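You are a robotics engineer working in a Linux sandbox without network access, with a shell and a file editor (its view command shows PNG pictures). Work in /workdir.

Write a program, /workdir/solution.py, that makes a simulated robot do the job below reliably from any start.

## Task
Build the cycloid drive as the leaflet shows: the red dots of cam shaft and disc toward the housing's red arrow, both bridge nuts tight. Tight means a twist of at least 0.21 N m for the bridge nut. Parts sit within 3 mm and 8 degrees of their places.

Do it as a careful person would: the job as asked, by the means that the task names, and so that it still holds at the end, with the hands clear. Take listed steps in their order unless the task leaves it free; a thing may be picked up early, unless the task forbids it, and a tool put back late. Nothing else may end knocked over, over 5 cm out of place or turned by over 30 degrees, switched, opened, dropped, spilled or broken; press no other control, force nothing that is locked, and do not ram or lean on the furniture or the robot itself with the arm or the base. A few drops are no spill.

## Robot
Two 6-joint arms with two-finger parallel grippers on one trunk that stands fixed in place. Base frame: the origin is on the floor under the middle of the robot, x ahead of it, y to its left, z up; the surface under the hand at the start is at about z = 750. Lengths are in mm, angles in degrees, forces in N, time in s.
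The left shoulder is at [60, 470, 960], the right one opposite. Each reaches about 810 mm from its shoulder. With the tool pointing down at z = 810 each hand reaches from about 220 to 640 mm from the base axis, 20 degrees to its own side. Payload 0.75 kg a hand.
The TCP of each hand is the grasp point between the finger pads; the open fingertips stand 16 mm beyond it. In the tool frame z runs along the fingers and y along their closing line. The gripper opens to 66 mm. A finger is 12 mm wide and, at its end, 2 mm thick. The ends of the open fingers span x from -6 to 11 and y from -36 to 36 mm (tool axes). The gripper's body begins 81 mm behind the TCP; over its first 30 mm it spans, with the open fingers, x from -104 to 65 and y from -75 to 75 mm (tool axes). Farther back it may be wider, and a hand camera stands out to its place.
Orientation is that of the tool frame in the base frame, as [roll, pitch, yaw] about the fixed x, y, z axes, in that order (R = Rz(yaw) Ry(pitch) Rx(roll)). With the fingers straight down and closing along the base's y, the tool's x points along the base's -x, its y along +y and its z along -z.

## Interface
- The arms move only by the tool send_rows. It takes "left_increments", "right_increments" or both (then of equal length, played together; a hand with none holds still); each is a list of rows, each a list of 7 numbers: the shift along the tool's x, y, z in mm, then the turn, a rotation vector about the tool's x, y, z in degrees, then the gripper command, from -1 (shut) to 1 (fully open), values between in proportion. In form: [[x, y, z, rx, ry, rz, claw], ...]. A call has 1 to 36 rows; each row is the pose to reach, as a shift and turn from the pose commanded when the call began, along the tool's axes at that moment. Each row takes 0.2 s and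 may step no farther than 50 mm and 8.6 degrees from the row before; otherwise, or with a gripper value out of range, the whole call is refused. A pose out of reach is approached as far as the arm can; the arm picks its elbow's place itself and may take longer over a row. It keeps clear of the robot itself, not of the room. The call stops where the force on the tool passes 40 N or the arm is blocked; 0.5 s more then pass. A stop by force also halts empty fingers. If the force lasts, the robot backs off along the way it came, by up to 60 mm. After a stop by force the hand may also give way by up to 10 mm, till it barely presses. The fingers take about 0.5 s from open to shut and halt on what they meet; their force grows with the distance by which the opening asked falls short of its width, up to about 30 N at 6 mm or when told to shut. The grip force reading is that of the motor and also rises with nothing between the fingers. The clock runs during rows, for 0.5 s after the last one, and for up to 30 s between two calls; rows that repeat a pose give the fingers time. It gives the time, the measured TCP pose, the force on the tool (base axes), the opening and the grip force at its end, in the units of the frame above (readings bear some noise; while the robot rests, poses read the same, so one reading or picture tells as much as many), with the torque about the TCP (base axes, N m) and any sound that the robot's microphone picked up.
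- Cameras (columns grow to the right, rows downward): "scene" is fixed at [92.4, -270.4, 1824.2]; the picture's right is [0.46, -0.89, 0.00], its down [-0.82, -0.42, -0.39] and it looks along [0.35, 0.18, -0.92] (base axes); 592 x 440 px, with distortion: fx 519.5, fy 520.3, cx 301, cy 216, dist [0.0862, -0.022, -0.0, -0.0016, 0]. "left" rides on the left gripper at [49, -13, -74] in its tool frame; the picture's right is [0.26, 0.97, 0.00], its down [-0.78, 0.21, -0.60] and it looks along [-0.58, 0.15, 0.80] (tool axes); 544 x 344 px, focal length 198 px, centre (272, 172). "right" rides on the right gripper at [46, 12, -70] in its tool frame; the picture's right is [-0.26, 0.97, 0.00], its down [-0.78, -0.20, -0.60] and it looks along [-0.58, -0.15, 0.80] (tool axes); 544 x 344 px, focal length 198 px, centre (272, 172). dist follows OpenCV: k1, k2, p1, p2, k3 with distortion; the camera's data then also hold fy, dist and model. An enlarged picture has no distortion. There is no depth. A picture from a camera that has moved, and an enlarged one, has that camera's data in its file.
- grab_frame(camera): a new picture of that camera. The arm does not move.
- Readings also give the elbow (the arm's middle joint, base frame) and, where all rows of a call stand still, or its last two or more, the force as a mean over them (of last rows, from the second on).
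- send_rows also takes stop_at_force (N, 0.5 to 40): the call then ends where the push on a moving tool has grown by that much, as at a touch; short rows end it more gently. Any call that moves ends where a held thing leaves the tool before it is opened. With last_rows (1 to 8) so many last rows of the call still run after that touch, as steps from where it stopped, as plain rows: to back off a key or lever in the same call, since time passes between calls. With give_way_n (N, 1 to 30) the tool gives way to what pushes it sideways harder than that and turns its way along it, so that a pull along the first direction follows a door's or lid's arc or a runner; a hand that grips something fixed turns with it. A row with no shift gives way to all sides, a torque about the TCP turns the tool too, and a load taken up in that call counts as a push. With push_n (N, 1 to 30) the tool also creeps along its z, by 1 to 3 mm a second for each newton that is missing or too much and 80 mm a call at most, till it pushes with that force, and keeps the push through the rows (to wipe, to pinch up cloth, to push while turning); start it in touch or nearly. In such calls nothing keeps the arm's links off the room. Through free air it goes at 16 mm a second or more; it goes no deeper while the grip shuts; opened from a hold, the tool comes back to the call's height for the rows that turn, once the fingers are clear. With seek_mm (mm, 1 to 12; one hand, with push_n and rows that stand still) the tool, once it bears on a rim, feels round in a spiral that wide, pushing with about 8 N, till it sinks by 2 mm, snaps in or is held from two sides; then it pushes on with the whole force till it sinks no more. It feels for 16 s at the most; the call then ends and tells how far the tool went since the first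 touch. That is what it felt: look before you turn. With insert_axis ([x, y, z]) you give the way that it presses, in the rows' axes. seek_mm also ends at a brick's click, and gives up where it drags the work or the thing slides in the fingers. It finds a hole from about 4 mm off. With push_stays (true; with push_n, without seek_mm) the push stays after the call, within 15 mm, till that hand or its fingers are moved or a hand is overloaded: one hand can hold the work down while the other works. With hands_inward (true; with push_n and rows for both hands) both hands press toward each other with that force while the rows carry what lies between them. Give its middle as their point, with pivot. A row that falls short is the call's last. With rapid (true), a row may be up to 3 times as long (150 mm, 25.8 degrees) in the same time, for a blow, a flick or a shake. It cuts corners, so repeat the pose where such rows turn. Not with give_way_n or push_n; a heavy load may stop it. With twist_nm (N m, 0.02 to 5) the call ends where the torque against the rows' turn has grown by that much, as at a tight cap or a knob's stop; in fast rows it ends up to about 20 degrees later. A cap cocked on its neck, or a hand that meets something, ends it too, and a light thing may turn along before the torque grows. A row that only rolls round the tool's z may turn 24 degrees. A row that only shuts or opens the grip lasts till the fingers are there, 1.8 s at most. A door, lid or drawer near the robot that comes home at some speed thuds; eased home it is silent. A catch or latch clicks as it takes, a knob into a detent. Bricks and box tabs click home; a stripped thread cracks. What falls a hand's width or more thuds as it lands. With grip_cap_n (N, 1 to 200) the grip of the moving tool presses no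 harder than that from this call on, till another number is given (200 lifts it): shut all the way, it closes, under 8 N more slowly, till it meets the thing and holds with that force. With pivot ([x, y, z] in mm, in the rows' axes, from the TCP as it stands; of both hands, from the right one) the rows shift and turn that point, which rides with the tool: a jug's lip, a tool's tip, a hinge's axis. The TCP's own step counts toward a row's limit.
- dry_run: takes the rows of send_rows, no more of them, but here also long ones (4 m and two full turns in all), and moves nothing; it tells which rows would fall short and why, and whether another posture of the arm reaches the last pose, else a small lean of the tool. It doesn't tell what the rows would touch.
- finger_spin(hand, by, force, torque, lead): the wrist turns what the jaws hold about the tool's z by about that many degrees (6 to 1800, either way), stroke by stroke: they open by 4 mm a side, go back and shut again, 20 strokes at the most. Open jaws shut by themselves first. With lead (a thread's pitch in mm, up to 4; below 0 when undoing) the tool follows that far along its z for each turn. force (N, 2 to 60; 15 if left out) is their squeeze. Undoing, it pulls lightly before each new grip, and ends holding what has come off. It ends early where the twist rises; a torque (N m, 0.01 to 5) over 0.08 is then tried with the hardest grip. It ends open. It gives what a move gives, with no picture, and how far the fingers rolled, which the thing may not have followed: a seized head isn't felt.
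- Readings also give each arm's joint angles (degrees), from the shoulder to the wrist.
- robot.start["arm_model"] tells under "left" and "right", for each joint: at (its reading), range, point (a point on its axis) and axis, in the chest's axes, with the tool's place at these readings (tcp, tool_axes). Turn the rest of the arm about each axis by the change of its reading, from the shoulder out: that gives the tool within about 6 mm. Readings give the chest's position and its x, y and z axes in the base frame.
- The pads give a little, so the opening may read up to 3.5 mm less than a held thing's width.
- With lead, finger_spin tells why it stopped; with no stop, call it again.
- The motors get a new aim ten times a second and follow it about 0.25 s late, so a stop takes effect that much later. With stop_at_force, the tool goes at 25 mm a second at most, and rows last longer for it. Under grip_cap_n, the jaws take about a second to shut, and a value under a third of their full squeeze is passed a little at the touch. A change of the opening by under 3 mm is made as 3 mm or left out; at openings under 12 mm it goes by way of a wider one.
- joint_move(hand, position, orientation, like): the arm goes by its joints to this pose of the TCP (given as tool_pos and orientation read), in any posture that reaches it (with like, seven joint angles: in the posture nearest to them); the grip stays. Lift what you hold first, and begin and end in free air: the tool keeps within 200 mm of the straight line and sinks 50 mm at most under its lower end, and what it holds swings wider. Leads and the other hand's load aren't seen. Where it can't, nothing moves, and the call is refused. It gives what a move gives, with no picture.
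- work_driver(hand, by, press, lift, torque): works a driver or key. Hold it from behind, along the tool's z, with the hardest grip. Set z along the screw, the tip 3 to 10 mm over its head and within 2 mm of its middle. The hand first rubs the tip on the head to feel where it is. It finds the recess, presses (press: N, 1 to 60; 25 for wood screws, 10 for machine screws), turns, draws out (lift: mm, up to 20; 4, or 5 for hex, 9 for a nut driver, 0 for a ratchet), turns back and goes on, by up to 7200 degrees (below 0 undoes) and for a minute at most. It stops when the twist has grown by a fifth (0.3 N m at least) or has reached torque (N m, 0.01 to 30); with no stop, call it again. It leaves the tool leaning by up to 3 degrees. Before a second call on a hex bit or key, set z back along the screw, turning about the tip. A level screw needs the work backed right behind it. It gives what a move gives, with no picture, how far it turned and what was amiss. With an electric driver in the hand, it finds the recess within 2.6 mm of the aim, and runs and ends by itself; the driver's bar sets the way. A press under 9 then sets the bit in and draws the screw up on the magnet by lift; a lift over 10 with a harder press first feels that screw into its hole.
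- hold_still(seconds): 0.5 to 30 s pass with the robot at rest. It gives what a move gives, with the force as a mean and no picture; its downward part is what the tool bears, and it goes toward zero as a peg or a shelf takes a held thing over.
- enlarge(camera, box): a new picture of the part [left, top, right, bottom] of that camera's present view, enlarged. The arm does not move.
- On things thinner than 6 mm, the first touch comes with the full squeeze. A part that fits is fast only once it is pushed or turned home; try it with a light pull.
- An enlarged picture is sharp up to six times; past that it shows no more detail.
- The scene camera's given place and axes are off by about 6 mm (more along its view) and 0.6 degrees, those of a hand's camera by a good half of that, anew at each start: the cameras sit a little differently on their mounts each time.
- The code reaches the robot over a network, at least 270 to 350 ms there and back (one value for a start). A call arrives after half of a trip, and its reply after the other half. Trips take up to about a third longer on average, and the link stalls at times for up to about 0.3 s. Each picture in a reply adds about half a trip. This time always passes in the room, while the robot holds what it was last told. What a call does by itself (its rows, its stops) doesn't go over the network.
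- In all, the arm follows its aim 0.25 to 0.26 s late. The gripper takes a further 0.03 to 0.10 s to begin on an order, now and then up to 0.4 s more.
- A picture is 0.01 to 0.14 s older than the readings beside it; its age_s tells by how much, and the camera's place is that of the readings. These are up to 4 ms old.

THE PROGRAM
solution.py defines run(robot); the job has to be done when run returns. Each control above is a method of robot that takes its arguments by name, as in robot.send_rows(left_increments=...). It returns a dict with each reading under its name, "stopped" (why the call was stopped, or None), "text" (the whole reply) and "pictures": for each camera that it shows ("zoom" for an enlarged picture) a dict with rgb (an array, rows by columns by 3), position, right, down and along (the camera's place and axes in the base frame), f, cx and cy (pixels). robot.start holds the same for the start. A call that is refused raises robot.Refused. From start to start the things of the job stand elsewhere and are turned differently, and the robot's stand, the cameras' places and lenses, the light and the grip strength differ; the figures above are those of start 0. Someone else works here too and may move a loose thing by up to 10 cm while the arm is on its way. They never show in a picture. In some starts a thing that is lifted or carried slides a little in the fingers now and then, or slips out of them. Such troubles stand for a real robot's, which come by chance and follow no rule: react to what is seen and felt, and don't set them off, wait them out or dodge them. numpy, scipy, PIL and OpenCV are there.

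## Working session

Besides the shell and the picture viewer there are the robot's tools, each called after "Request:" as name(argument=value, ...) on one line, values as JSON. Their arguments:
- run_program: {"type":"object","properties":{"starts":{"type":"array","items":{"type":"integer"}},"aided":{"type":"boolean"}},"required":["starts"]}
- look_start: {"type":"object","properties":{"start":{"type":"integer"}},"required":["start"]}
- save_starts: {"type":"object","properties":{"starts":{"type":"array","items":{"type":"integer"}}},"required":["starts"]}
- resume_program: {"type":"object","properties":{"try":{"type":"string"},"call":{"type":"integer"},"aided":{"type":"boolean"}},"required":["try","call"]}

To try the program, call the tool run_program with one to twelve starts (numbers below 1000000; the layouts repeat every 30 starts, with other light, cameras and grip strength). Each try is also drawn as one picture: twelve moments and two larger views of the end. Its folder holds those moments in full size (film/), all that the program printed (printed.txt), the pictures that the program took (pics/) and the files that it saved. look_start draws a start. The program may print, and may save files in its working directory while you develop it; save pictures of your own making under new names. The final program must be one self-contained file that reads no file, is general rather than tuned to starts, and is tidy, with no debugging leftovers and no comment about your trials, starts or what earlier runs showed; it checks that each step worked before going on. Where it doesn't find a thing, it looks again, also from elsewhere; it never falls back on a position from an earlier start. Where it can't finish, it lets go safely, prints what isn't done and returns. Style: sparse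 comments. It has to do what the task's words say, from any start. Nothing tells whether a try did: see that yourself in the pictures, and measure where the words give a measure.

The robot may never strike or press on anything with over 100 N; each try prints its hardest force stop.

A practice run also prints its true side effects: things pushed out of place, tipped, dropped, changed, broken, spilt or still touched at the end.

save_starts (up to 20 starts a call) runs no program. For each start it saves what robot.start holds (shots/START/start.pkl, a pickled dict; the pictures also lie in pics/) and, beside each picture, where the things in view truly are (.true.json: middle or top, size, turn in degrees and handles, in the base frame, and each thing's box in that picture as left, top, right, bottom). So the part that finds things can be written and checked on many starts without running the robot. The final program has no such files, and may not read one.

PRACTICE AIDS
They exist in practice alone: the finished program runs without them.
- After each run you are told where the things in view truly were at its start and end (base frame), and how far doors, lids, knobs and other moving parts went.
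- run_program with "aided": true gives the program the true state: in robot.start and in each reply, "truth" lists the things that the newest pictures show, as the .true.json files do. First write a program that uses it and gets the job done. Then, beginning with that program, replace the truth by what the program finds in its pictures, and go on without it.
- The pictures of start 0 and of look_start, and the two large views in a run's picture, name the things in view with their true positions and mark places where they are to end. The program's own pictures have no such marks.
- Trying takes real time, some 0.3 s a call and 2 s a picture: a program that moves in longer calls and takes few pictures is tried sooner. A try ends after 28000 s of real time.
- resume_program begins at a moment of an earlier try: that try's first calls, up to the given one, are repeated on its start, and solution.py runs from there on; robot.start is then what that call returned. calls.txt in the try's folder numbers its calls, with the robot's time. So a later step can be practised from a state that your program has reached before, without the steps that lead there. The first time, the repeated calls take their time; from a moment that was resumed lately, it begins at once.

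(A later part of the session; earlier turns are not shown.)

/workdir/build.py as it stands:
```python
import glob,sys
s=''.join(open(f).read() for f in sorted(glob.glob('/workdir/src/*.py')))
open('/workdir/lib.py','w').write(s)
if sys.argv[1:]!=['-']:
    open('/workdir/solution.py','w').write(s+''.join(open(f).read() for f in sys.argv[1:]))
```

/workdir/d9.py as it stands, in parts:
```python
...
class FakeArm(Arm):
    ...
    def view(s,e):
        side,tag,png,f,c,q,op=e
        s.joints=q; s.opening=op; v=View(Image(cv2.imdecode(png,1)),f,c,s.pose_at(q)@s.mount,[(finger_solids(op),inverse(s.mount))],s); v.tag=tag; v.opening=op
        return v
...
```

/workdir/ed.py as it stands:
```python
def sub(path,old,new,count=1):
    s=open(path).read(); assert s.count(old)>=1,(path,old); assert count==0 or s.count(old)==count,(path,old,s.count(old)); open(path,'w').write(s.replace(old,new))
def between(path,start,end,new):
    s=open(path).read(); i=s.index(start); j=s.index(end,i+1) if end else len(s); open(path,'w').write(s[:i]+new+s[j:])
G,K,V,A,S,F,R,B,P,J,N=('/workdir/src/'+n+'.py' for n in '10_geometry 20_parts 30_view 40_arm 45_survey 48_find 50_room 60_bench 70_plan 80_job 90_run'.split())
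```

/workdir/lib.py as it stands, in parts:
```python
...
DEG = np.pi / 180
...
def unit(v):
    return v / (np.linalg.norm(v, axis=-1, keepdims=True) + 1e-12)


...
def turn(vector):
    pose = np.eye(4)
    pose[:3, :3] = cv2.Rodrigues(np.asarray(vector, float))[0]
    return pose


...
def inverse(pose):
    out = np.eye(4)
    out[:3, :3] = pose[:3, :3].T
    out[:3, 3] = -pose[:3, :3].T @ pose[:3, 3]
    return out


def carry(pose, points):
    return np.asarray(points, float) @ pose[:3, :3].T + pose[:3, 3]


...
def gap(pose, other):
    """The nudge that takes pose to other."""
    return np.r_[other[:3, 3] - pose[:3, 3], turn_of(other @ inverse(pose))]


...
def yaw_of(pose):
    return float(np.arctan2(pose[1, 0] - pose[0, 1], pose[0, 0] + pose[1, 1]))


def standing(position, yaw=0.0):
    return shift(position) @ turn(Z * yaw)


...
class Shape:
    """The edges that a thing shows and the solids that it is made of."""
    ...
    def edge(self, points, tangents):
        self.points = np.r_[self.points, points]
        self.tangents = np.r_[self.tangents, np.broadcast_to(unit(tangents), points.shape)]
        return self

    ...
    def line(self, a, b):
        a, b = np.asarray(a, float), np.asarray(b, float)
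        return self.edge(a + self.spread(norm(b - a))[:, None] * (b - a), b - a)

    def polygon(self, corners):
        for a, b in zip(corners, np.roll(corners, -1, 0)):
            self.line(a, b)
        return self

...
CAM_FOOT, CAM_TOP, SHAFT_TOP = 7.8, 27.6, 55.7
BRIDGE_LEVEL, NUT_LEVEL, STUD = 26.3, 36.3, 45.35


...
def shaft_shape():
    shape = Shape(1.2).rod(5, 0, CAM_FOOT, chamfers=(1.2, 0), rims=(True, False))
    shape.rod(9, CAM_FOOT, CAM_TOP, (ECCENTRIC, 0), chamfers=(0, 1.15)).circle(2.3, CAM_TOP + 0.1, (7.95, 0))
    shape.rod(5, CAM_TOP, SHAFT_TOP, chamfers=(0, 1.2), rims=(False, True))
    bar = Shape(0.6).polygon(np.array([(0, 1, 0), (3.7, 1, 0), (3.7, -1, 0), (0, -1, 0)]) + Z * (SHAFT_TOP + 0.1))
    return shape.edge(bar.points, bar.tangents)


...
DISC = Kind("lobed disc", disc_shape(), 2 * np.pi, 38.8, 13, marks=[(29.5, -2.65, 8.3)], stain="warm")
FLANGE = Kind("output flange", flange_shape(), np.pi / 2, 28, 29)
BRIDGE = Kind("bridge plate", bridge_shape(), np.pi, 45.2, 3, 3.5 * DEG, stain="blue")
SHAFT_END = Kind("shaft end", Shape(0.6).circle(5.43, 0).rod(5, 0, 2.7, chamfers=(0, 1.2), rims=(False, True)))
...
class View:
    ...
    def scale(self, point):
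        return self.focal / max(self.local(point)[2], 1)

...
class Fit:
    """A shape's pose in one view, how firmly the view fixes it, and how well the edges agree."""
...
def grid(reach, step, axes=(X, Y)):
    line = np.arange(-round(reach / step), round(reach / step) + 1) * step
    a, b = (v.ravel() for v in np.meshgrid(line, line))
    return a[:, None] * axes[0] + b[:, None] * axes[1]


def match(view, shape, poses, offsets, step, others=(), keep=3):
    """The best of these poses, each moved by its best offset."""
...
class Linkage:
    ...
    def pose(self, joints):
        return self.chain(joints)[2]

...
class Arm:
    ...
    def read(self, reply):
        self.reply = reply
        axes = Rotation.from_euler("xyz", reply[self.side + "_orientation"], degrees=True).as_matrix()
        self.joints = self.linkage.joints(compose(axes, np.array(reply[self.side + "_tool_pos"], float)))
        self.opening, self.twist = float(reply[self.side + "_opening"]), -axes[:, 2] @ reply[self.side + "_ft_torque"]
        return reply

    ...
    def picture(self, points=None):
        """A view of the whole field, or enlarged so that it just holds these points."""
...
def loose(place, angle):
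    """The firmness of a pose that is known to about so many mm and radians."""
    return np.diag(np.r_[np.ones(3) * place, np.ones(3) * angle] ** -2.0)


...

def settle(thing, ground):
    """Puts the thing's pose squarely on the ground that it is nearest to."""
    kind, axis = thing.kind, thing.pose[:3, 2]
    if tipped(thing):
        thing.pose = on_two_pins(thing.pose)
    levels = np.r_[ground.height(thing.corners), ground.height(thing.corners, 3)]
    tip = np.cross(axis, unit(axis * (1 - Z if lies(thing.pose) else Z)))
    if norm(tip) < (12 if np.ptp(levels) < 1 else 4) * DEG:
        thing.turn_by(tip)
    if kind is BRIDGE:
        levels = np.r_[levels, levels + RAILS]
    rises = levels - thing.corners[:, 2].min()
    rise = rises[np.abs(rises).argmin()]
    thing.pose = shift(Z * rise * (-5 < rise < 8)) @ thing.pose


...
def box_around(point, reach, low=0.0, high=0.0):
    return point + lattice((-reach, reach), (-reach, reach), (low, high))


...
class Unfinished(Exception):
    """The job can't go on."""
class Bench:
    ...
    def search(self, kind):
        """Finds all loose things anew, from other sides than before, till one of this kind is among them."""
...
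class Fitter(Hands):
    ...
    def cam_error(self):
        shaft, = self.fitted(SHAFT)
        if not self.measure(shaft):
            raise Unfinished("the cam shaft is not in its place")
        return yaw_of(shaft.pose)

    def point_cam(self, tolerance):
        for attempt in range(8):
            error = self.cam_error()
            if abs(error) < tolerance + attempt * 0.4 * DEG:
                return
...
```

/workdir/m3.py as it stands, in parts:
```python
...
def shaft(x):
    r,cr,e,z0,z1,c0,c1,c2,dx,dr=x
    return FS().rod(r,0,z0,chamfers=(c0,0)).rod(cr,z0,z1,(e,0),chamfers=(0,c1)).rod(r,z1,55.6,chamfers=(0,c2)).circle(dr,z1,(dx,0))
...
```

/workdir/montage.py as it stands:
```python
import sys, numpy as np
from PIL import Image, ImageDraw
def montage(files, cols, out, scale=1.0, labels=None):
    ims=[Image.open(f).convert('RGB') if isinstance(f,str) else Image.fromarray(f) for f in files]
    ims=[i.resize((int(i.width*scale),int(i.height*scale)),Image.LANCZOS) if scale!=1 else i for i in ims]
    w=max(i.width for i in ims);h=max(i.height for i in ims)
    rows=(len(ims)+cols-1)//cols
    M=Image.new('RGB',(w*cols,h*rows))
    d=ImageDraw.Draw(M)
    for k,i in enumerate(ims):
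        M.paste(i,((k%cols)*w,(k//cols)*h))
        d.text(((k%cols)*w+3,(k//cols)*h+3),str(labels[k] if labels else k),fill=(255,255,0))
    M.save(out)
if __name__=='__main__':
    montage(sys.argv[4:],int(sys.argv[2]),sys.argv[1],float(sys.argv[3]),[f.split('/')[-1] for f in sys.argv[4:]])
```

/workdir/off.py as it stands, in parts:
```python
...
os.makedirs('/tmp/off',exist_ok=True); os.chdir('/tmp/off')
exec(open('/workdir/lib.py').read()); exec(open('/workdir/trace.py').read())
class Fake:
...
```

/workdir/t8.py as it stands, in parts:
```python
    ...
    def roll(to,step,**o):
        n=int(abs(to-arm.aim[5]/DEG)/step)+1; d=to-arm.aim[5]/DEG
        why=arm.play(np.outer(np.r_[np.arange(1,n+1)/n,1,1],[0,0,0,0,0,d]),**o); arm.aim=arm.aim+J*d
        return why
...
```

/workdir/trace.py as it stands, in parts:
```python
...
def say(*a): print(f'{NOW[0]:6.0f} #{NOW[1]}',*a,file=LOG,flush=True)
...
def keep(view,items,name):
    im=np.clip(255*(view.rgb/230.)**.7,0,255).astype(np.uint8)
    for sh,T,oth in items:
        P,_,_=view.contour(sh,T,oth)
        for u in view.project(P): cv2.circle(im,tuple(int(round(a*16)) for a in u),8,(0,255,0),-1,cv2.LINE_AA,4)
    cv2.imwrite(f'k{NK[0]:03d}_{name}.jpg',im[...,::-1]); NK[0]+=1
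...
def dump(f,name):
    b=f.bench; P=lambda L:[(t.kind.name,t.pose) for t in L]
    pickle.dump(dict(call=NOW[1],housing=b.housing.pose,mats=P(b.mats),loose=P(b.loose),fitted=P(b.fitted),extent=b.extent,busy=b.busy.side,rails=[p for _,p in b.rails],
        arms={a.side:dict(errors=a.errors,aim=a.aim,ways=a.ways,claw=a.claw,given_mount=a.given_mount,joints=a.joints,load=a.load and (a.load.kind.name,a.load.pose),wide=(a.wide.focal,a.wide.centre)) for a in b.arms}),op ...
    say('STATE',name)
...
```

```bash
cd /workdir; for r in 96 97 104 111 118 137; do echo == $r; awk '/STATE disc/{f=1} f' runs/049_start$r/trace.txt | grep "FORCED\|study\|  mesh\|  seat \| grip \(l\|r\)\|tumble\|take_off\|set_down\|held bridge\|see sight_housing.*sh 0.[012]\|STOPPED\|locate.*shaft yaw\|raised" | sed 's/output flange/FL/; s/bridge plate/BR/; s/ F\[.*\] op/ op/;s/  */ /g' | cut -c1-125; done
```

```text
== 96
 1068 #556 locate (array([ 0.22, 0.62, -0.29]), 1.0) cam shaft yaw 3.2 {'shaft': 6, 'disc': 0, 'flange': -102}
 1081 #562 grip right cam shaft [473. -91. 796.] lean 0 tilt 0 [-0.84 -0.38 0.33 0.45 -0.88 -0.01] op9.0
 1086 #567 locate (array([ 0.3 , 0.41, -0.1 ]), 0.8) cam shaft yaw 0.6 {'shaft': 2, 'disc': 0, 'flange': -102}
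 1094 #571 study FL k103 n2 sc 0.86 [ 434.98 -404.57 780.26] lean 0.3 d [-1.1 -0.03 1.01 0.26 0.01 0. ]
 1108 #577 FORCED yaw 6
 1122 #585 grip right FL [ 435. -405. 779.] lean 0 tilt 0 [ 0.43 -0.23 0.03 0.04 -1.18 0.11] op27.2
 1201 #616 mesh True [-0.28 0.02 -0.11 0.57 8.22] op26.6
 1201 #616 seat True [-0.28 0.02 -0.11 0.57 8.22]
 1206 #622 locate (array([ 0.2 , -0.1 , -0.64]), 0.6) cam shaft yaw 12.0 {'shaft': 13, 'disc': -4, 'flange': -95}
 1206 #622 FORCED cam error
 1218 #628 grip right FL [474. -91. 800.] lean 0 tilt 0 [-0.28 0.31 -1.02 0.41 -0.51 -0.15] op27.4
 1235 #635 set_down [ 430. -360. 758.] 0 True
 1235 #635 take_off
 1235 #636 see sight_housing housing k121 sc 0.00 sh 0.00 d [0. 0. 0. 0. 0. 0.]
 1242 #641 locate (array([-0.56, -0.3 , -2.04]), 1.0) cam shaft yaw 12.4 {'shaft': 13, 'disc': -4, 'flange': -121}
 1254 #648 grip right cam shaft [473. -91. 796.] lean 0 tilt 0 [-0.26 -0.42 0.24 0.34 -0.83 0.19] op8.8
 1259 #653 locate (array([0.65, 0.32, 0.05]), 1.1) cam shaft yaw -0.3 {'shaft': 0, 'disc': -4, 'flange': -121}
 1268 #657 study FL k133 n2 sc 0.86 [ 429.79 -358.9 780.22] lean 0.2 d [-0.75 0.41 0.97 0.2 0.09 -0. ]
 1297 #671 grip right FL [ 430. -359. 779.] lean 0 tilt 0 [-1.17 0.29 0.3 0.3 -0.47 -0.05] op27.4
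 1324 #684 seat True [ 0.49 0.14 -0.4 0.22 -0.82]
 1329 #690 locate (array([ 0.07, -0.04, 0.07]), 0.6) cam shaft yaw 1.4 {'shaft': 2, 'disc': -2, 'flange': -91}
 1341 #694 study BR k149 n2 sc 0.90 [ 575.89 -404.78 770.83] lean 0.8 d [ 0.04 -0.16 0.83 0.25 -0.78 0.11]
 1341 #694 FORCED slide 24
 1357 #702 grip right BR [ 576. -405. 770.] lean 0 tilt 0 [ 0.3 -1.03 0.89 -0.12 -0.63 0.14] op45.5
 1364 #704 held BR k152 sc 0.81 sh 0.67 d [-0.17 0.03 -0.95 0.62 0.52 0.46]
 1364 #705 see sight_housing housing k153 sc 0.62 sh 0.21 d [ 0.66 0.5 0.17 -0.32 0.03 0.15]
 1399 #729 held BR k157 sc 0.89 sh 0.67 d [ 0.28 0.01 -0.08 -0.02 -0.18 -0.03]
 1403 #731 held BR k158 sc 0.92 sh 0.52 d [ 0.01 0.01 -0.48 -0.33 0.53 0.01]
 1403 #731 seat True [ 0.16 -0.13 0.59 0.68 0.15]
 1408 #734 see sight_housing housing k159 sc 0.70 sh 0.22 d [-0.06 -1.09 0.01 -0.05 -0.05 -0.02]
== 97
 1024 #540 locate (array([-0.31, -0.95, -2.29]), 1.0) cam shaft yaw 3.6 {'shaft': 8, 'disc': 1, 'flange': -125}
 1038 #547 grip right cam shaft [ 353. -150. 796.] lean 0 tilt 0 [-0.44 -0.61 1.64 0.49 -0.87 0.12] op8.7
 1043 #552 locate (array([-0.57, -0.86, -1.77]), 0.9) cam shaft yaw 1.2 {'shaft': 5, 'disc': 1, 'flange': -125}
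 1052 #556 study FL k107 n2 sc 0.10 [ 331.39 -494.88 779.25] lean 0.0 d [0. 0. 0. 0. 0. 0.]
 1098 #582 study FL k109 n2 sc 0.86 [ 381.48 -411.71 779.14] lean 0.2 d [ 0.44 0.5 -0.11 0.02 0.15 0.01]
 1122 #595 grip right FL [ 381. -412. 779.] lean 0 tilt 0 [-1.04 0.44 -0.72 0.16 -0.8 -0.05] op27.2
 1131 #600 FORCED DROP FL 13 18 [ 357. -146. 890.] 63 housing [ 353. -150. 750.]
 1131 #600 insert raised Stopped('dropped')
 1220 #655 study FL k126 n2 sc 0.87 [ 319.49 -323.96 775.34] lean 11.1 d [ 0.68 0.82 -1.43 0.63 -0.18 0.29]
 1242 #668 grip right FL [ 319. -324. 776.] lean 11 tilt 0 [-1.05 -1.1 -1.55 0.43 -0.49 -0.07] op27.2
 1257 #676 seat True [ 1.59 0.7 -0.04 0.36 -0.2 ]
 1261 #682 locate (array([-0.18, -0.19, 0.52]), 1.4) cam shaft yaw 5.0 {'shaft': 5, 'disc': 1, 'flange': 90}
 1272 #686 study BR k142 n2 sc 0.93 [ 462.43 -446.78 768.9 ] lean 0.7 d [ 0.3 1.22 -1.1 0.28 -0.59 0.07]
 1272 #686 FORCED slide -32
 1286 #693 grip right BR [ 462. -447. 770.] lean 0 tilt 0 [-0.24 -0.02 -0.61 -0.14 -0.41 -0.17] op45.4
 1290 #695 held BR k145 sc 0.87 sh 0.66 d [-0.44 0.62 -0.23 0.36 0.54 0.28]
 1327 #721 held BR k150 sc 0.87 sh 0.66 d [ 0.23 0.06 -0.45 -0.03 0.49 -0.02]
 1330 #723 held BR k151 sc 0.89 sh 0.53 d [ 0.25 -0.02 -0.59 -0.05 0.81 -0.01]
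 1330 #723 seat True [-0.11 0.04 0.28 0.59 -0.11]
 1335 #726 see sight_housing housing k152 sc 0.71 sh 0.24 d [ 0.54 0.43 -0.12 0.2 -0.05 -0.12]
== 104
 1020 #552 locate (array([-0.39, -0.55, -0.81]), 0.6) cam shaft yaw -3.8 {'shaft': -1, 'disc': 0, 'flange': -65}
 1035 #558 grip right cam shaft [417. -84. 796.] lean 0 tilt 0 [-0.48 -0.35 0.18 0.45 -0.32 -0.06] op8.9
 1040 #563 locate (array([ 0.28, -0.57, -0.68]), 1.0) cam shaft yaw 3.0 {'shaft': 2, 'disc': 0, 'flange': -65}
 1052 #570 grip right cam shaft [417. -84. 796.] lean 0 tilt 0 [ 0.43 0.43 1.49 0.71 -0.6 0.09] op8.9
 1056 #575 locate (array([ 0.77, -0.24, -0.63]), 0.8) cam shaft yaw 1.1 {'shaft': 0, 'disc': 0, 'flange': -65}
 1065 #579 study FL k110 n2 sc 0.84 [ 359.47 -413.58 780.15] lean 0.0 d [ 0.82 -0.39 0.9 0.04 0. -0.11]
 1078 #585 FORCED yaw -14
 1092 #592 grip right FL [ 359. -414. 779.] lean 0 tilt 0 [-0.42 -1.04 0.25 0.01 -0.72 -0.07] op27.1
 1156 #618 mesh True [ 0.51 -0.14 -0.33 0.56 -7.82] op27.1
 1156 #618 seat True [ 0.51 -0.14 -0.33 0.56 -7.82]
 1161 #624 locate (array([ 0.33, -0.27, 0.43]), 0.9) cam shaft yaw -4.9 {'shaft': -7, 'disc': 0, 'flange': 3}
 1172 #628 study BR k127 n2 sc 0.89 [ 459.2 -433.81 770.69] lean 1.4 d [ 0.85 -0.38 0.69 -0.3 -1.4 0.06]
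 1172 #628 FORCED slide 40
 1188 #636 grip right BR [ 459. -434. 770.] lean 0 tilt 0 [ 1.19 -0.05 1.51 -0.06 -1.06 0.04] op45.6
 1190 #637 STOPPED send_rows stopped in row 8 (right hand): the held thing left the tool; the commanded pose is now the measu
 1194 #639 insert raised Stopped('stopped in row 8 (right hand): the held thing left the tool; the commanded pose is now the 
 1229 #659 study BR k130 n2 sc 0.89 [ 458.02 -437.46 770.64] lean 1.4 d [ 1.21 -0.85 0.64 -0.22 -1.43 0. ]
 1244 #666 grip right BR [ 458. -437. 770.] lean 0 tilt 0 [-0.7 -0.25 -1.07 -0.06 -0.01 0.08] op45.4
 1251 #668 held BR k133 sc 0.86 sh 0.75 d [ 0.27 0.48 -0.45 0.67 0.34 0.12]
 1283 #692 held BR k138 sc 0.86 sh 0.74 d [ 0.2 0.04 -0.06 -0.32 0.03 -0.02]
 1286 #694 held BR k139 sc 0.87 sh 0.61 d [-0.16 -0.02 0.02 -0.01 0.53 0.03]
 1286 #694 seat True [ 0.32 0.61 0.43 0.34 -0.13]
 1291 #697 see sight_housing housing k140 sc 0.60 sh 0.25 d [ 0.15 -0.16 0. -0.08 -0.09 -0.09]
== 111
 1516 #771 locate (array([-0.7 , -1.03, -2.16]), 0.9) cam shaft yaw -3.5 {'shaft': 1, 'disc': 0, 'flange': -155}
 1529 #777 grip right cam shaft [295. -68. 796.] lean 0 tilt 0 [ 0.45 -0.94 -0.83 0.54 -0.37 -0.27] op8.6
 1534 #782 locate (array([-1.03, -0.27, -2.1 ]), 0.6) cam shaft yaw 1.1 {'shaft': 5, 'disc': 0, 'flange': -155}
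 1544 #786 study FL k131 n2 sc 0.87 [ 284.89 -422.26 779.33] lean 0.3 d [ 0.35 -0.22 0.08 -0.32 -0.02 0.01]
 1568 #799 grip right FL [ 285. -422. 779.] lean 0 tilt 0 [-1.19 -0.37 -0.11 0.22 -0.9 0.18] op27.1
 1579 #804 FORCED DROP FL 16 21 [294. -64. 887.] 73 housing [295. -69. 750.]
 1579 #804 insert raised Stopped('dropped')
 1665 #857 study FL k148 n2 sc 0.84 [ 370.68 -160.36 771.03] lean 0.4 d [-0.08 0.23 -0.22 -0.21 0.33 0. ]
 1688 #870 grip right FL [ 371. -160. 771.] lean 0 tilt 0 [-0.4 0.04 0.55 0.28 -0.23 -0.07] op27.1
 1710 #883 seat True [ 0.07 0.48 -0.33 0.11 0.07]
 1715 #889 locate (array([-0.22, 0.34, 0.72]), 0.2) cam shaft yaw 4.8 {'shaft': 5, 'disc': 0, 'flange': -180}
 1715 #889 FORCED cam error
 1729 #895 grip right FL [296. -69. 800.] lean 0 tilt 0 [-1.35 -0.79 -0.31 0.64 -0.06 0.11] op26.4
 1746 #902 set_down [ 300. -350. 758.] 0 True
 1746 #902 take_off
 1746 #903 see sight_housing housing k165 sc 0.00 sh 0.01 d [0. 0. 0. 0. 0. 0.]
 1753 #908 locate (array([-0.38, 0.14, -1.05]), 0.6) cam shaft yaw 3.3 {'shaft': 5, 'disc': 0, 'flange': -177}
 1766 #915 grip right cam shaft [296. -69. 796.] lean 0 tilt 0 [ 0.63 -0.2 -0.15 0.71 -0.36 0.08] op8.9
 1770 #920 locate (array([-0.9 , 0.23, -1.8 ]), 0.8) cam shaft yaw -0.7 {'shaft': 2, 'disc': 0, 'flange': -177}
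 1780 #924 study FL k177 n2 sc 0.87 [ 300.34 -349.43 779.28] lean 0.2 d [-0.44 0.65 0.03 -0.18 -0.05 0.03]
 1804 #937 grip right FL [ 300. -349. 779.] lean 0 tilt 0 [-0.61 -0.14 -0.99 0.33 -0.67 0.03] op27.1
 1822 #947 seat True [ 0.55 0.53 -0.03 0.14 -0.07]
 1831 #956 locate (array([-0.16, 0.17, -1.35]), 0.6) cam shaft yaw 0.4 {'shaft': 2, 'disc': 0, 'flange': -179}
 1842 #960 study BR k195 n2 sc 0.94 [ 431.68 -325.98 769.49] lean 1.1 d [ 0.13 0.09 -0.51 -0.11 -1.14 -0.06]
 1842 #960 FORCED slide -48
 1856 #967 grip right BR [ 432. -326. 770.] lean 0 tilt 0 [-1.12 -0.82 -1.12 0.03 -0.18 -0.49] op45.4
 1860 #968 STOPPED send_rows stopped in row 9 (right hand): the held thing left the tool; the commanded pose is now the measu
 1863 #970 insert raised Stopped('stopped in row 9 (right hand): the held thing left the tool; the commanded pose is now the 
 1913 #1000 study BR k198 n2 sc 0.94 [ 433.4 -330.8 769.58] lean 1.2 d [ 0.36 -0.2 -0.42 -0.14 -1.24 -0.09]
 1928 #1007 grip right BR [ 433. -331. 770.] lean 0 tilt 0 [-0.59 -0.6 -1.22 -0.04 -0.17 -0.16] op45.4
 1933 #1009 held BR k201 sc 0.84 sh 0.64 d [ 0.13 0.11 -0.35 0.46 0.02 -0.15]
 1949 #1021 held BR k205 sc 0.84 sh 0.63 d [ 0.04 0.01 -0.06 0.91 0.39 0.15]
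 1953 #1023 held BR k206 sc 0.86 sh 0.54 d [ 0.02 -0.01 -0.14 0.21 0.13 0.01]
 1953 #1023 seat True [ 0.37 -0.32 0.39 0.45 0.12]
 1958 #1026 see sight_housing housing k207 sc 0.82 sh 0.29 d [ 0.79 0.39 0.08 0.12 -0.03 -0.11]
== 118
 1132 #571 locate (array([ 0.11, 0.16, -1.96]), 0.4) cam shaft yaw -2.9 {'shaft': 0, 'disc': 0, 'flange': -143}
 1148 #578 grip right cam shaft [296. -51. 796.] lean 0 tilt 0 [ 0.48 -0.15 -0.41 0.86 -0.57 -0.09] op8.6
 1153 #582 see sight_housing housing k109 sc 0.78 sh 0.28 d [0.33 0.12 0.08 0.06 0.04 0.03]
 1153 #583 locate (array([-1.08, -0.42, -2.83]), 0.7) cam shaft yaw -1.6 {'shaft': 3, 'disc': 0, 'flange': -143}
 1162 #587 study FL k111 n2 sc 0.14 [ 288.47 -349.43 779.25] lean 0.0 d [0. 0. 0. 0. 0. 0.]
 1221 #623 study FL k113 n2 sc 0.84 [ 322.96 -409.62 778.58] lean 0.3 d [ 0.88 0.19 -0.67 0.07 0.26 -0.03]
 1236 #629 FORCED yaw -5
 1252 #637 grip right FL [ 323. -410. 779.] lean 0 tilt 0 [-0.31 0.56 1.23 0.33 -1.41 -0.35] op27.1
 1257 #640 see sight_housing housing k123 sc 0.79 sh 0.29 d [-0.2 -0.32 -0.17 0.03 -0.13 -0. ]
 1272 #647 seat True [-0.43 0.9 0.18 0.36 -0.14]
 1282 #656 locate (array([ 0.2 , -0.07, -1.05]), 1.5) cam shaft yaw 0.7 {'shaft': 4, 'disc': 1, 'flange': -87}
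 1291 #660 study BR k131 n2 sc 0.89 [ 423.65 -377.91 768.57] lean 1.1 d [ 0.88 -0.5 -1.43 -0.21 -1.05 0.07]
 1291 #660 FORCED slide 48
 1305 #667 grip right BR [ 424. -378. 770.] lean 0 tilt 0 [-0.41 -0.11 -2.2 0.15 -0.22 0.1 ] op45.5
 1311 #669 held BR k134 sc 0.86 sh 0.54 d [ 0.32 -0.11 -0.34 0.04 0.32 -0.3 ]
 1311 #670 see sight_housing housing k135 sc 0.16 sh 0.14 d [0. 0. 0. 0. 0. 0.]
 1320 #674 held BR k142 sc 0.82 sh 0.54 d [ 0.03 0.16 -0.38 -0.19 0.29 0.12]
 1320 #675 see sight_housing housing k143 sc 0.83 sh 0.16 d [ 1.58 1.26 0.31 -0. -0. 0.02]
 1338 #684 held BR k145 sc 0.74 sh 0.51 d [ 1.78 0.01 -3.3 -0.45 3.12 -0.09]
 1341 #685 seat False [-0.64 -1.24 21.66 0.48 -0.04]
 1345 #687 held BR k146 sc 0.88 sh 0.54 d [-1.38 0.17 -0.9 -0. 1.72 0.26]
 1345 #688 see sight_housing housing k147 sc 0.37 sh 0.10 d [0. 0. 0. 0. 0. 0.]
 1355 #692 held BR k154 sc 0.86 sh 0.54 d [ 0.01 0.07 -0.08 -0.06 -0.08 0.03]
 1355 #693 see sight_housing housing k155 sc 0.79 sh 0.16 d [ 1.26 1.2 0.06 0.03 -0. 0.14]
 1386 #715 held BR k159 sc 0.87 sh 0.54 d [ 0.12 0.12 -0.88 -0.06 1.11 0.19]
 1390 #717 held BR k160 sc 0.88 sh 0.43 d [-0. 0.04 -0.78 0.05 0.81 0.01]
 1390 #717 seat True [-0.92 0.33 0.6 0.71 0.09]
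 1395 #720 see sight_housing housing k161 sc 0.71 sh 0.22 d [ 0.13 -0.05 0.17 0.08 0.17 -0.15]
== 137
 887 #470 locate (array([ 0.38, 0.12, -0.6 ]), 0.3) cam shaft yaw -1.9 {'shaft': 0, 'disc': 0, 'flange': 169}
 899 #474 study FL k91 n2 sc 0.86 [ 340.91 -463.37 779.57] lean 0.2 d [ 0.3 -0.26 0.32 -0.2 0.01 0.02]
 923 #487 grip right FL [ 341. -463. 779.] lean 0 tilt 0 [-0.84 -0.38 -1.23 -0.06 -0.9 0.07] op26.4
 933 #492 FORCED DROP FL 16 22 [ 389. -105. 894.] 105 housing [364. -72. 750.]
 933 #492 insert raised Stopped('dropped')
 1010 #528 study FL k100 n2 sc 0.80 [ 327.89 -223.57 774.7 ] lean 137.7 d [-0.2 0.42 -0.43 -0.1 0.03 0. ]
 1033 #541 grip right FL [ 328. -224. 775.] lean 138 tilt 125 [-0.82 0.27 0.13 0.84 -0.57 0.08] op45.6
 1054 #548 tumble [(array([ 280., -350., 793.]), 70)] hand tilt 56 op62.8
 1099 #574 study FL k109 n2 sc 0.24 [ 288.3 -344.56 786.18] lean 0.0 d [0. 0. 0. 0. 0. 0.]
 1108 #578 study FL k111 n2 sc 0.23 [ 289.17 -344.11 785.75] lean 0.0 d [0. 0. 0. 0. 0. 0.]
 1124 #582 study FL k113 n2 sc 0.79 [ 286.69 -345.17 788.69] lean 54.6 d [-0.19 0.46 -0.5 0.25 -0.24 0.15]
 1141 #589 grip right FL [ 287. -345. 789.] lean 55 tilt 30 [-1.83 0.29 -1.88 0.83 -2.24 0.73] op26.4
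 1159 #597 set_down [ 290. -400. 758.] 0 0
 1169 #601 study FL k117 n2 sc 0.86 [ 288.86 -400.21 779.39] lean 0.2 d [-0.59 -0.46 0.14 -0.18 0.07 -0.06]
 1198 #615 grip right FL [ 289. -400. 779.] lean 0 tilt 0 [ 0.85 1.13 0.08 0.67 -1.48 -0.21] op26.4
 1221 #628 seat True [ 0.45 0.56 -0.2 0.71 -0.21]
 1226 #634 locate (array([ 0.07, -0.01, 2.16]), 0.4) cam shaft yaw 0.3 {'shaft': 0, 'disc': 0, 'flange': -90}
 1237 #638 study BR k133 n2 sc 0.93 [ 417.5 -407.31 769.71] lean 0.4 d [ 0.23 -0.24 -0.29 -0.09 -0.43 0.02]
 1237 #638 FORCED slide -40
 1252 #645 grip right BR [ 418. -407. 770.] lean 0 tilt 0 [-0.5 -0.22 0.16 0.12 -0.41 -0.06] op45.2
 1256 #647 held BR k136 sc 0.81 sh 0.67 d [ 0.82 0.43 -1.42 0.97 0.41 -0.1 ]
 1256 #648 see sight_housing housing k137 sc 0.73 sh 0.29 d [ 0.03 0.21 -0. 0.16 -0.15 0.02]
 1276 #657 seat False [ 1.25 0.57 18.98 0.7 -0.23]
 1279 #659 held BR k139 sc 0.80 sh 0.67 d [ 0.32 -0.04 -0.82 -0.32 -0.46 0.15]
 1279 #660 see sight_housing housing k140 sc 0.93 sh 0.26 d [-0.03 -0.13 0.04 0.18 0.01 0.07]
 1298 #669 seat False [ 3.06 2.64 19.52 0.56 0.04]
 1301 #671 held BR k142 sc 0.83 sh 0.68 d [ 0.05 0. -0.15 -0.22 0.26 0.03]
 1301 #672 see sight_housing housing k143 sc 0.71 sh 0.29 d [ 0.13 0.27 0.04 0.13 -0.14 0. ]
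 1316 #678 seat False [ 3.76 3.15 19.73 0.51 0.5 ]
 1319 #680 held BR k145 sc 0.80 sh 0.68 d [-0.01 -0.03 -0.03 0.01 0.11 -0. ]
 1319 #681 see sight_housing housing k146 sc 0.93 sh 0.26 d [-0.4 -0.43 -0.03 0.19 0.04 -0. ]
 1350 #699 seat False [ 1.75 3.85 20.06 0.47 -0.09]
 1353 #701 held BR k149 sc 0.83 sh 0.70 d [ 0.13 -0. 0.13 -0.3 0.78 0.09]
 1353 #702 see sight_housing housing k150 sc 0.72 sh 0.29 d [ 0.28 0.54 0.19 0.12 -0.17 0.02]
 1376 #713 seat False [ 0.62 1.48 19.43 0.69 -0.09]
 1384 #715 held BR k152 sc 0.86 sh 0.69 d [ 0.01 -0.03 -0.23 0.12 -0.06 0. ]
 1384 #716 see sight_housing housing k153 sc 0.74 sh 0.29 d [-0.61 -0.4 0.03 -0.19 0.02 -0.03]
 1406 #731 held BR k157 sc 0.86 sh 0.70 d [ 0.24 0.01 0.02 -0.19 0.09 -0. ]
 1410 #733 held BR k158 sc 0.88 sh 0.61 d [ 0.2 0.04 -0.33 -0.36 -0.33 0.02]
 1410 #733 seat True [-0.12 0.59 1.53 0.69 0. ]
 1415 #736 see sight_housing housing k159 sc 0.89 sh 0.29 d [ 0.12 0.1 0.2 -0.18 -0.09 -0.06]
```

```bash
cd /workdir && cat > cy.py <<'E'
import glob,re,collections,numpy as np
D=collections.defaultdict(list)
for f in sorted(glob.glob('runs/04[2-9]_start*/trace.txt')+glob.glob('runs/05*_start*/trace.txt')):
    stage='shaft'; fl=False; k=None
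    for l in open(f):
        m=re.search(r'install DONE (.*?) cpu',l)
        if m: stage=m.group(1)
        m=re.search(r'see locate cam shaft (k\d+) sc (\S+)',l)
        if m: k=m.groups()
        if 'take_off' in l: stage='lobed disc'
        m=re.search(r"locate \(array\(\[(.*?)\]\), (.*?)\) cam shaft yaw (\S+) \{'shaft': (-?\d+)",l)
        if m: D[stage].append((float(m.group(3))-int(m.group(4)),float(m.group(1).split(',')[2]),int(m.group(4)),f[5:-10],k))
for s,v in D.items():
    e=np.array([x[0] for x in v]); z=np.array([x[1] for x in v]); print(s,len(v),'mean',e.mean().round(1),'sd',e.std().round(1),np.percentile(e,[0,10,50,90,100]).round(1),'corr z',np.corrcoef(e,z)[0,1].round(2))
print(sorted(x[2] for x in D['output flange']))
for s in('lobed disc','output flange'): print([(round(x[0],1),x[3],x[4]) for x in sorted(D[s],key=lambda x:-abs(x[0]))[:6]])
E
python3 cy.py
```

```text
ring pin 18 mean -0.3 sd 1.3 [-3.1 -2.4  0.2  1.2  1.5] corr z 0.05
cam shaft 24 mean -0.4 sd 1.8 [-5.7 -2.3 -0.1  1.5  3.5] corr z 0.2
bush 21 mean -0.1 sd 2.6 [-5.5 -3.  -0.6  2.9  5.5] corr z 0.06
lobed disc 33 mean -1.2 sd 2.7 [-4.8 -4.3 -1.7  2.9  5.1] corr z 0.57
output flange 14 mean -0.1 sd 2.0 [-3.3 -2.3 -0.4  2.7  4.1] corr z 0.19
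[-7, -4, -4, -2, 0, 0, 1, 1, 2, 2, 4, 5, 5, 13]
[(5.1, '048_start118', ('k127', '0.64')), (-4.8, '048_start126', ('k114', '0.60')), (-4.6, '049_start118', ('k110', '0.63')), (-4.5, '049_start111', ('k127', '0.73')), (-4.4, '049_start97', ('k103', '0.71')), (4.3, '048_start106', ('k138', '0.73'))]
[(4.1, '048_start107', ('k189', '0.63')), (-3.3, '049_start118', ('k130', '0.66')), (2.9, '048_start109', ('k220', '0.72')), (-2.4, '048_start120', ('k245', '0.68')), (2.1, '049_start104', ('k126', '0.62')), (-2.0, '048_start118', ('k249', '0.67'))]
```

```bash
cd /workdir && python3 montage.py v/m.png 3 0.9 runs/048_start118/k127* runs/048_start126/k114* runs/049_start118/k110* runs/049_start111/k127* runs/048_start107/k189* runs/049_start118/k130*; ls runs/049_start118/pics | head -5; ls runs/049_start118/pics | wc -l; ls runs/049_start118/pics | tail -3
```

```text
000_left.json
000_left.png
000_right.json
000_right.png
000_scene.json
508
779_zoom.png
781_scene.json
781_scene.png
```

View /workdir/v/m.png

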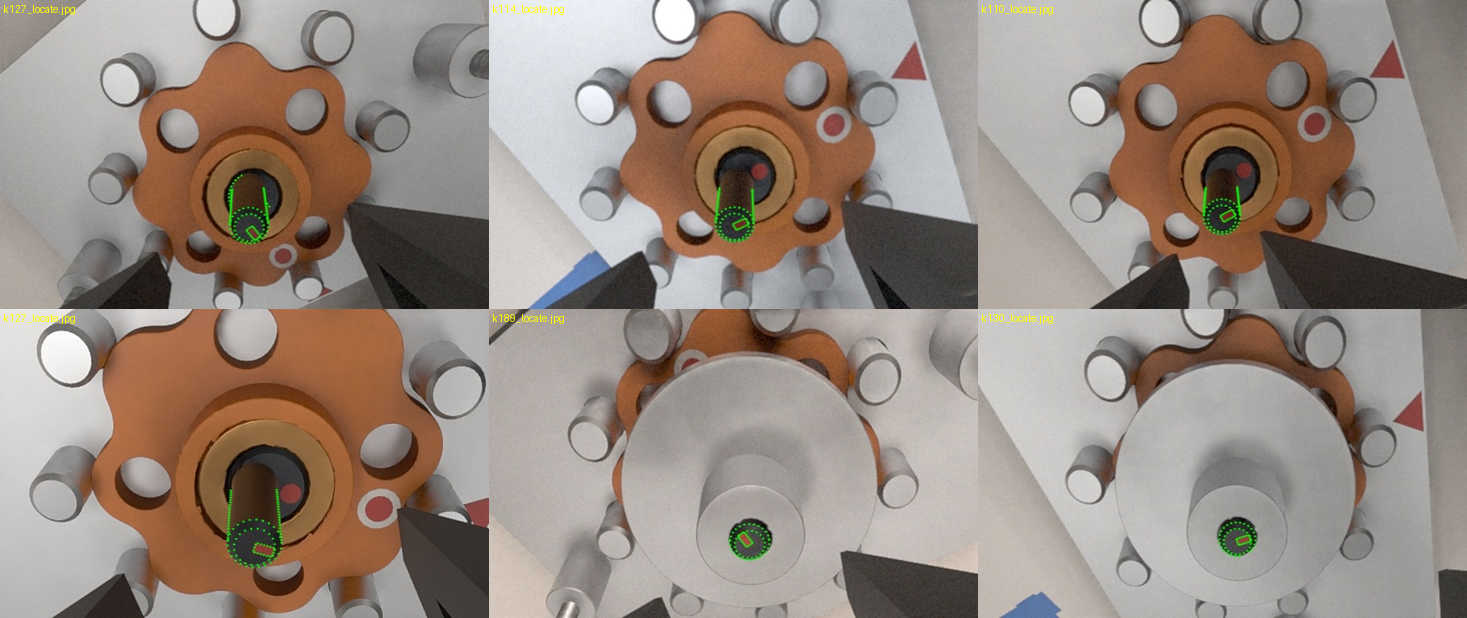

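```bash
cd /workdir && python3 - <<'E'
exec(open('ed.py').read())
sub(K,'''    bar = Shape(0.6).polygon(np.array([(0, 1, 0), (3.7, 1, 0), (3.7, -1, 0), (0, -1, 0)]) + Z * (SHAFT_TOP + 0.1))
    return shape.edge(bar.points, bar.tangents)
''','''    bar = Shape(0.6).polygon(BAR)
    return shape.edge(bar.points, bar.tangents)
''')
sub(K,'''BRIDGE_LEVEL, NUT_LEVEL, STUD = 26.3, 36.3, 45.35
''','''BAR = np.array([(0, 1, 0), (3.7, 1, 0), (3.7, -1, 0), (0, -1, 0)]) + Z * (SHAFT_TOP + 0.1)
BRIDGE_LEVEL, NUT_LEVEL, STUD = 26.3, 36.3, 45.35
''')
sub(F,'''def settle(thing''','''def fit_bar(view, pose):
    """The fit of the red bar on the end of the standing cam shaft, which points the way of its dot."""
    bar = Shape(0.1)
    for a, b in zip(BAR, np.roll(BAR, 1, 0)):
        bar.line(a + 0.25 * unit(b - a), b - 0.25 * unit(b - a))
    found = match(view, bar, [pose @ turn(Z * spin * DEG) for spin in (-8, 0, 8)], grid(3, 0.15), 0.2)
    firmness = loose(np.array([1, 1, 3]), np.array([0.1, 0.1, 10]) * DEG)
    fits = [Fit(view, bar, start, start, firmness, spans=(0.4, 0.3, 0.2, 0.2)) for _, start in found]
    return max(fits, key=lambda fit: fit.score, default=None)


def settle(thing''')
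sub(J,'''            raise Unfinished("the cam shaft is not in its place")
        return yaw_of(shaft.pose)
''','''            raise Unfinished("the cam shaft is not in its place")
        housing = self.bench.housing.pose
        fit = fit_bar(self.bench.busy.picture(box_around(carry(housing @ shaft.pose, BAR[0]), 7)), housing @ shaft.pose)
        if fit and fit.score > 0.6 and fit.share > 0.9:
            shaft.pose = standing(shaft.pose[:3, 3], yaw_of(inverse(housing) @ fit.pose))
        return yaw_of(shaft.pose)
''')
open('trace.py','a').write('''
_fb=fit_bar
def fit_bar(view,pose):
    f=_fb(view,pose)
    pickle.dump((view.rgb,view.focal,view.centre,view.pose,pose,sys._getframe(1).f_locals['housing'],TRUTH[0]),open(f'bar_{NOW[1]}.pkl','wb'))
    if f: say(f'  bar k{NK[0]} sc {f.score:.2f} sh {f.share:.2f} scale {view.scale(carry(pose,BAR[0])):.1f} yaw',round(yaw_of(inverse(sys._getframe(1).f_locals['housing'])@f.pose)/DEG,1),'d',gap(pose,f.pose)/U,TRUTH[0]); keep(view,[(Shape(0.3).polygon(BAR),f.pose,[])],'bar')
    return f
''')
E
python3 build.py trace.py; cp -r src src_bak8
```

```text
(no output)
```

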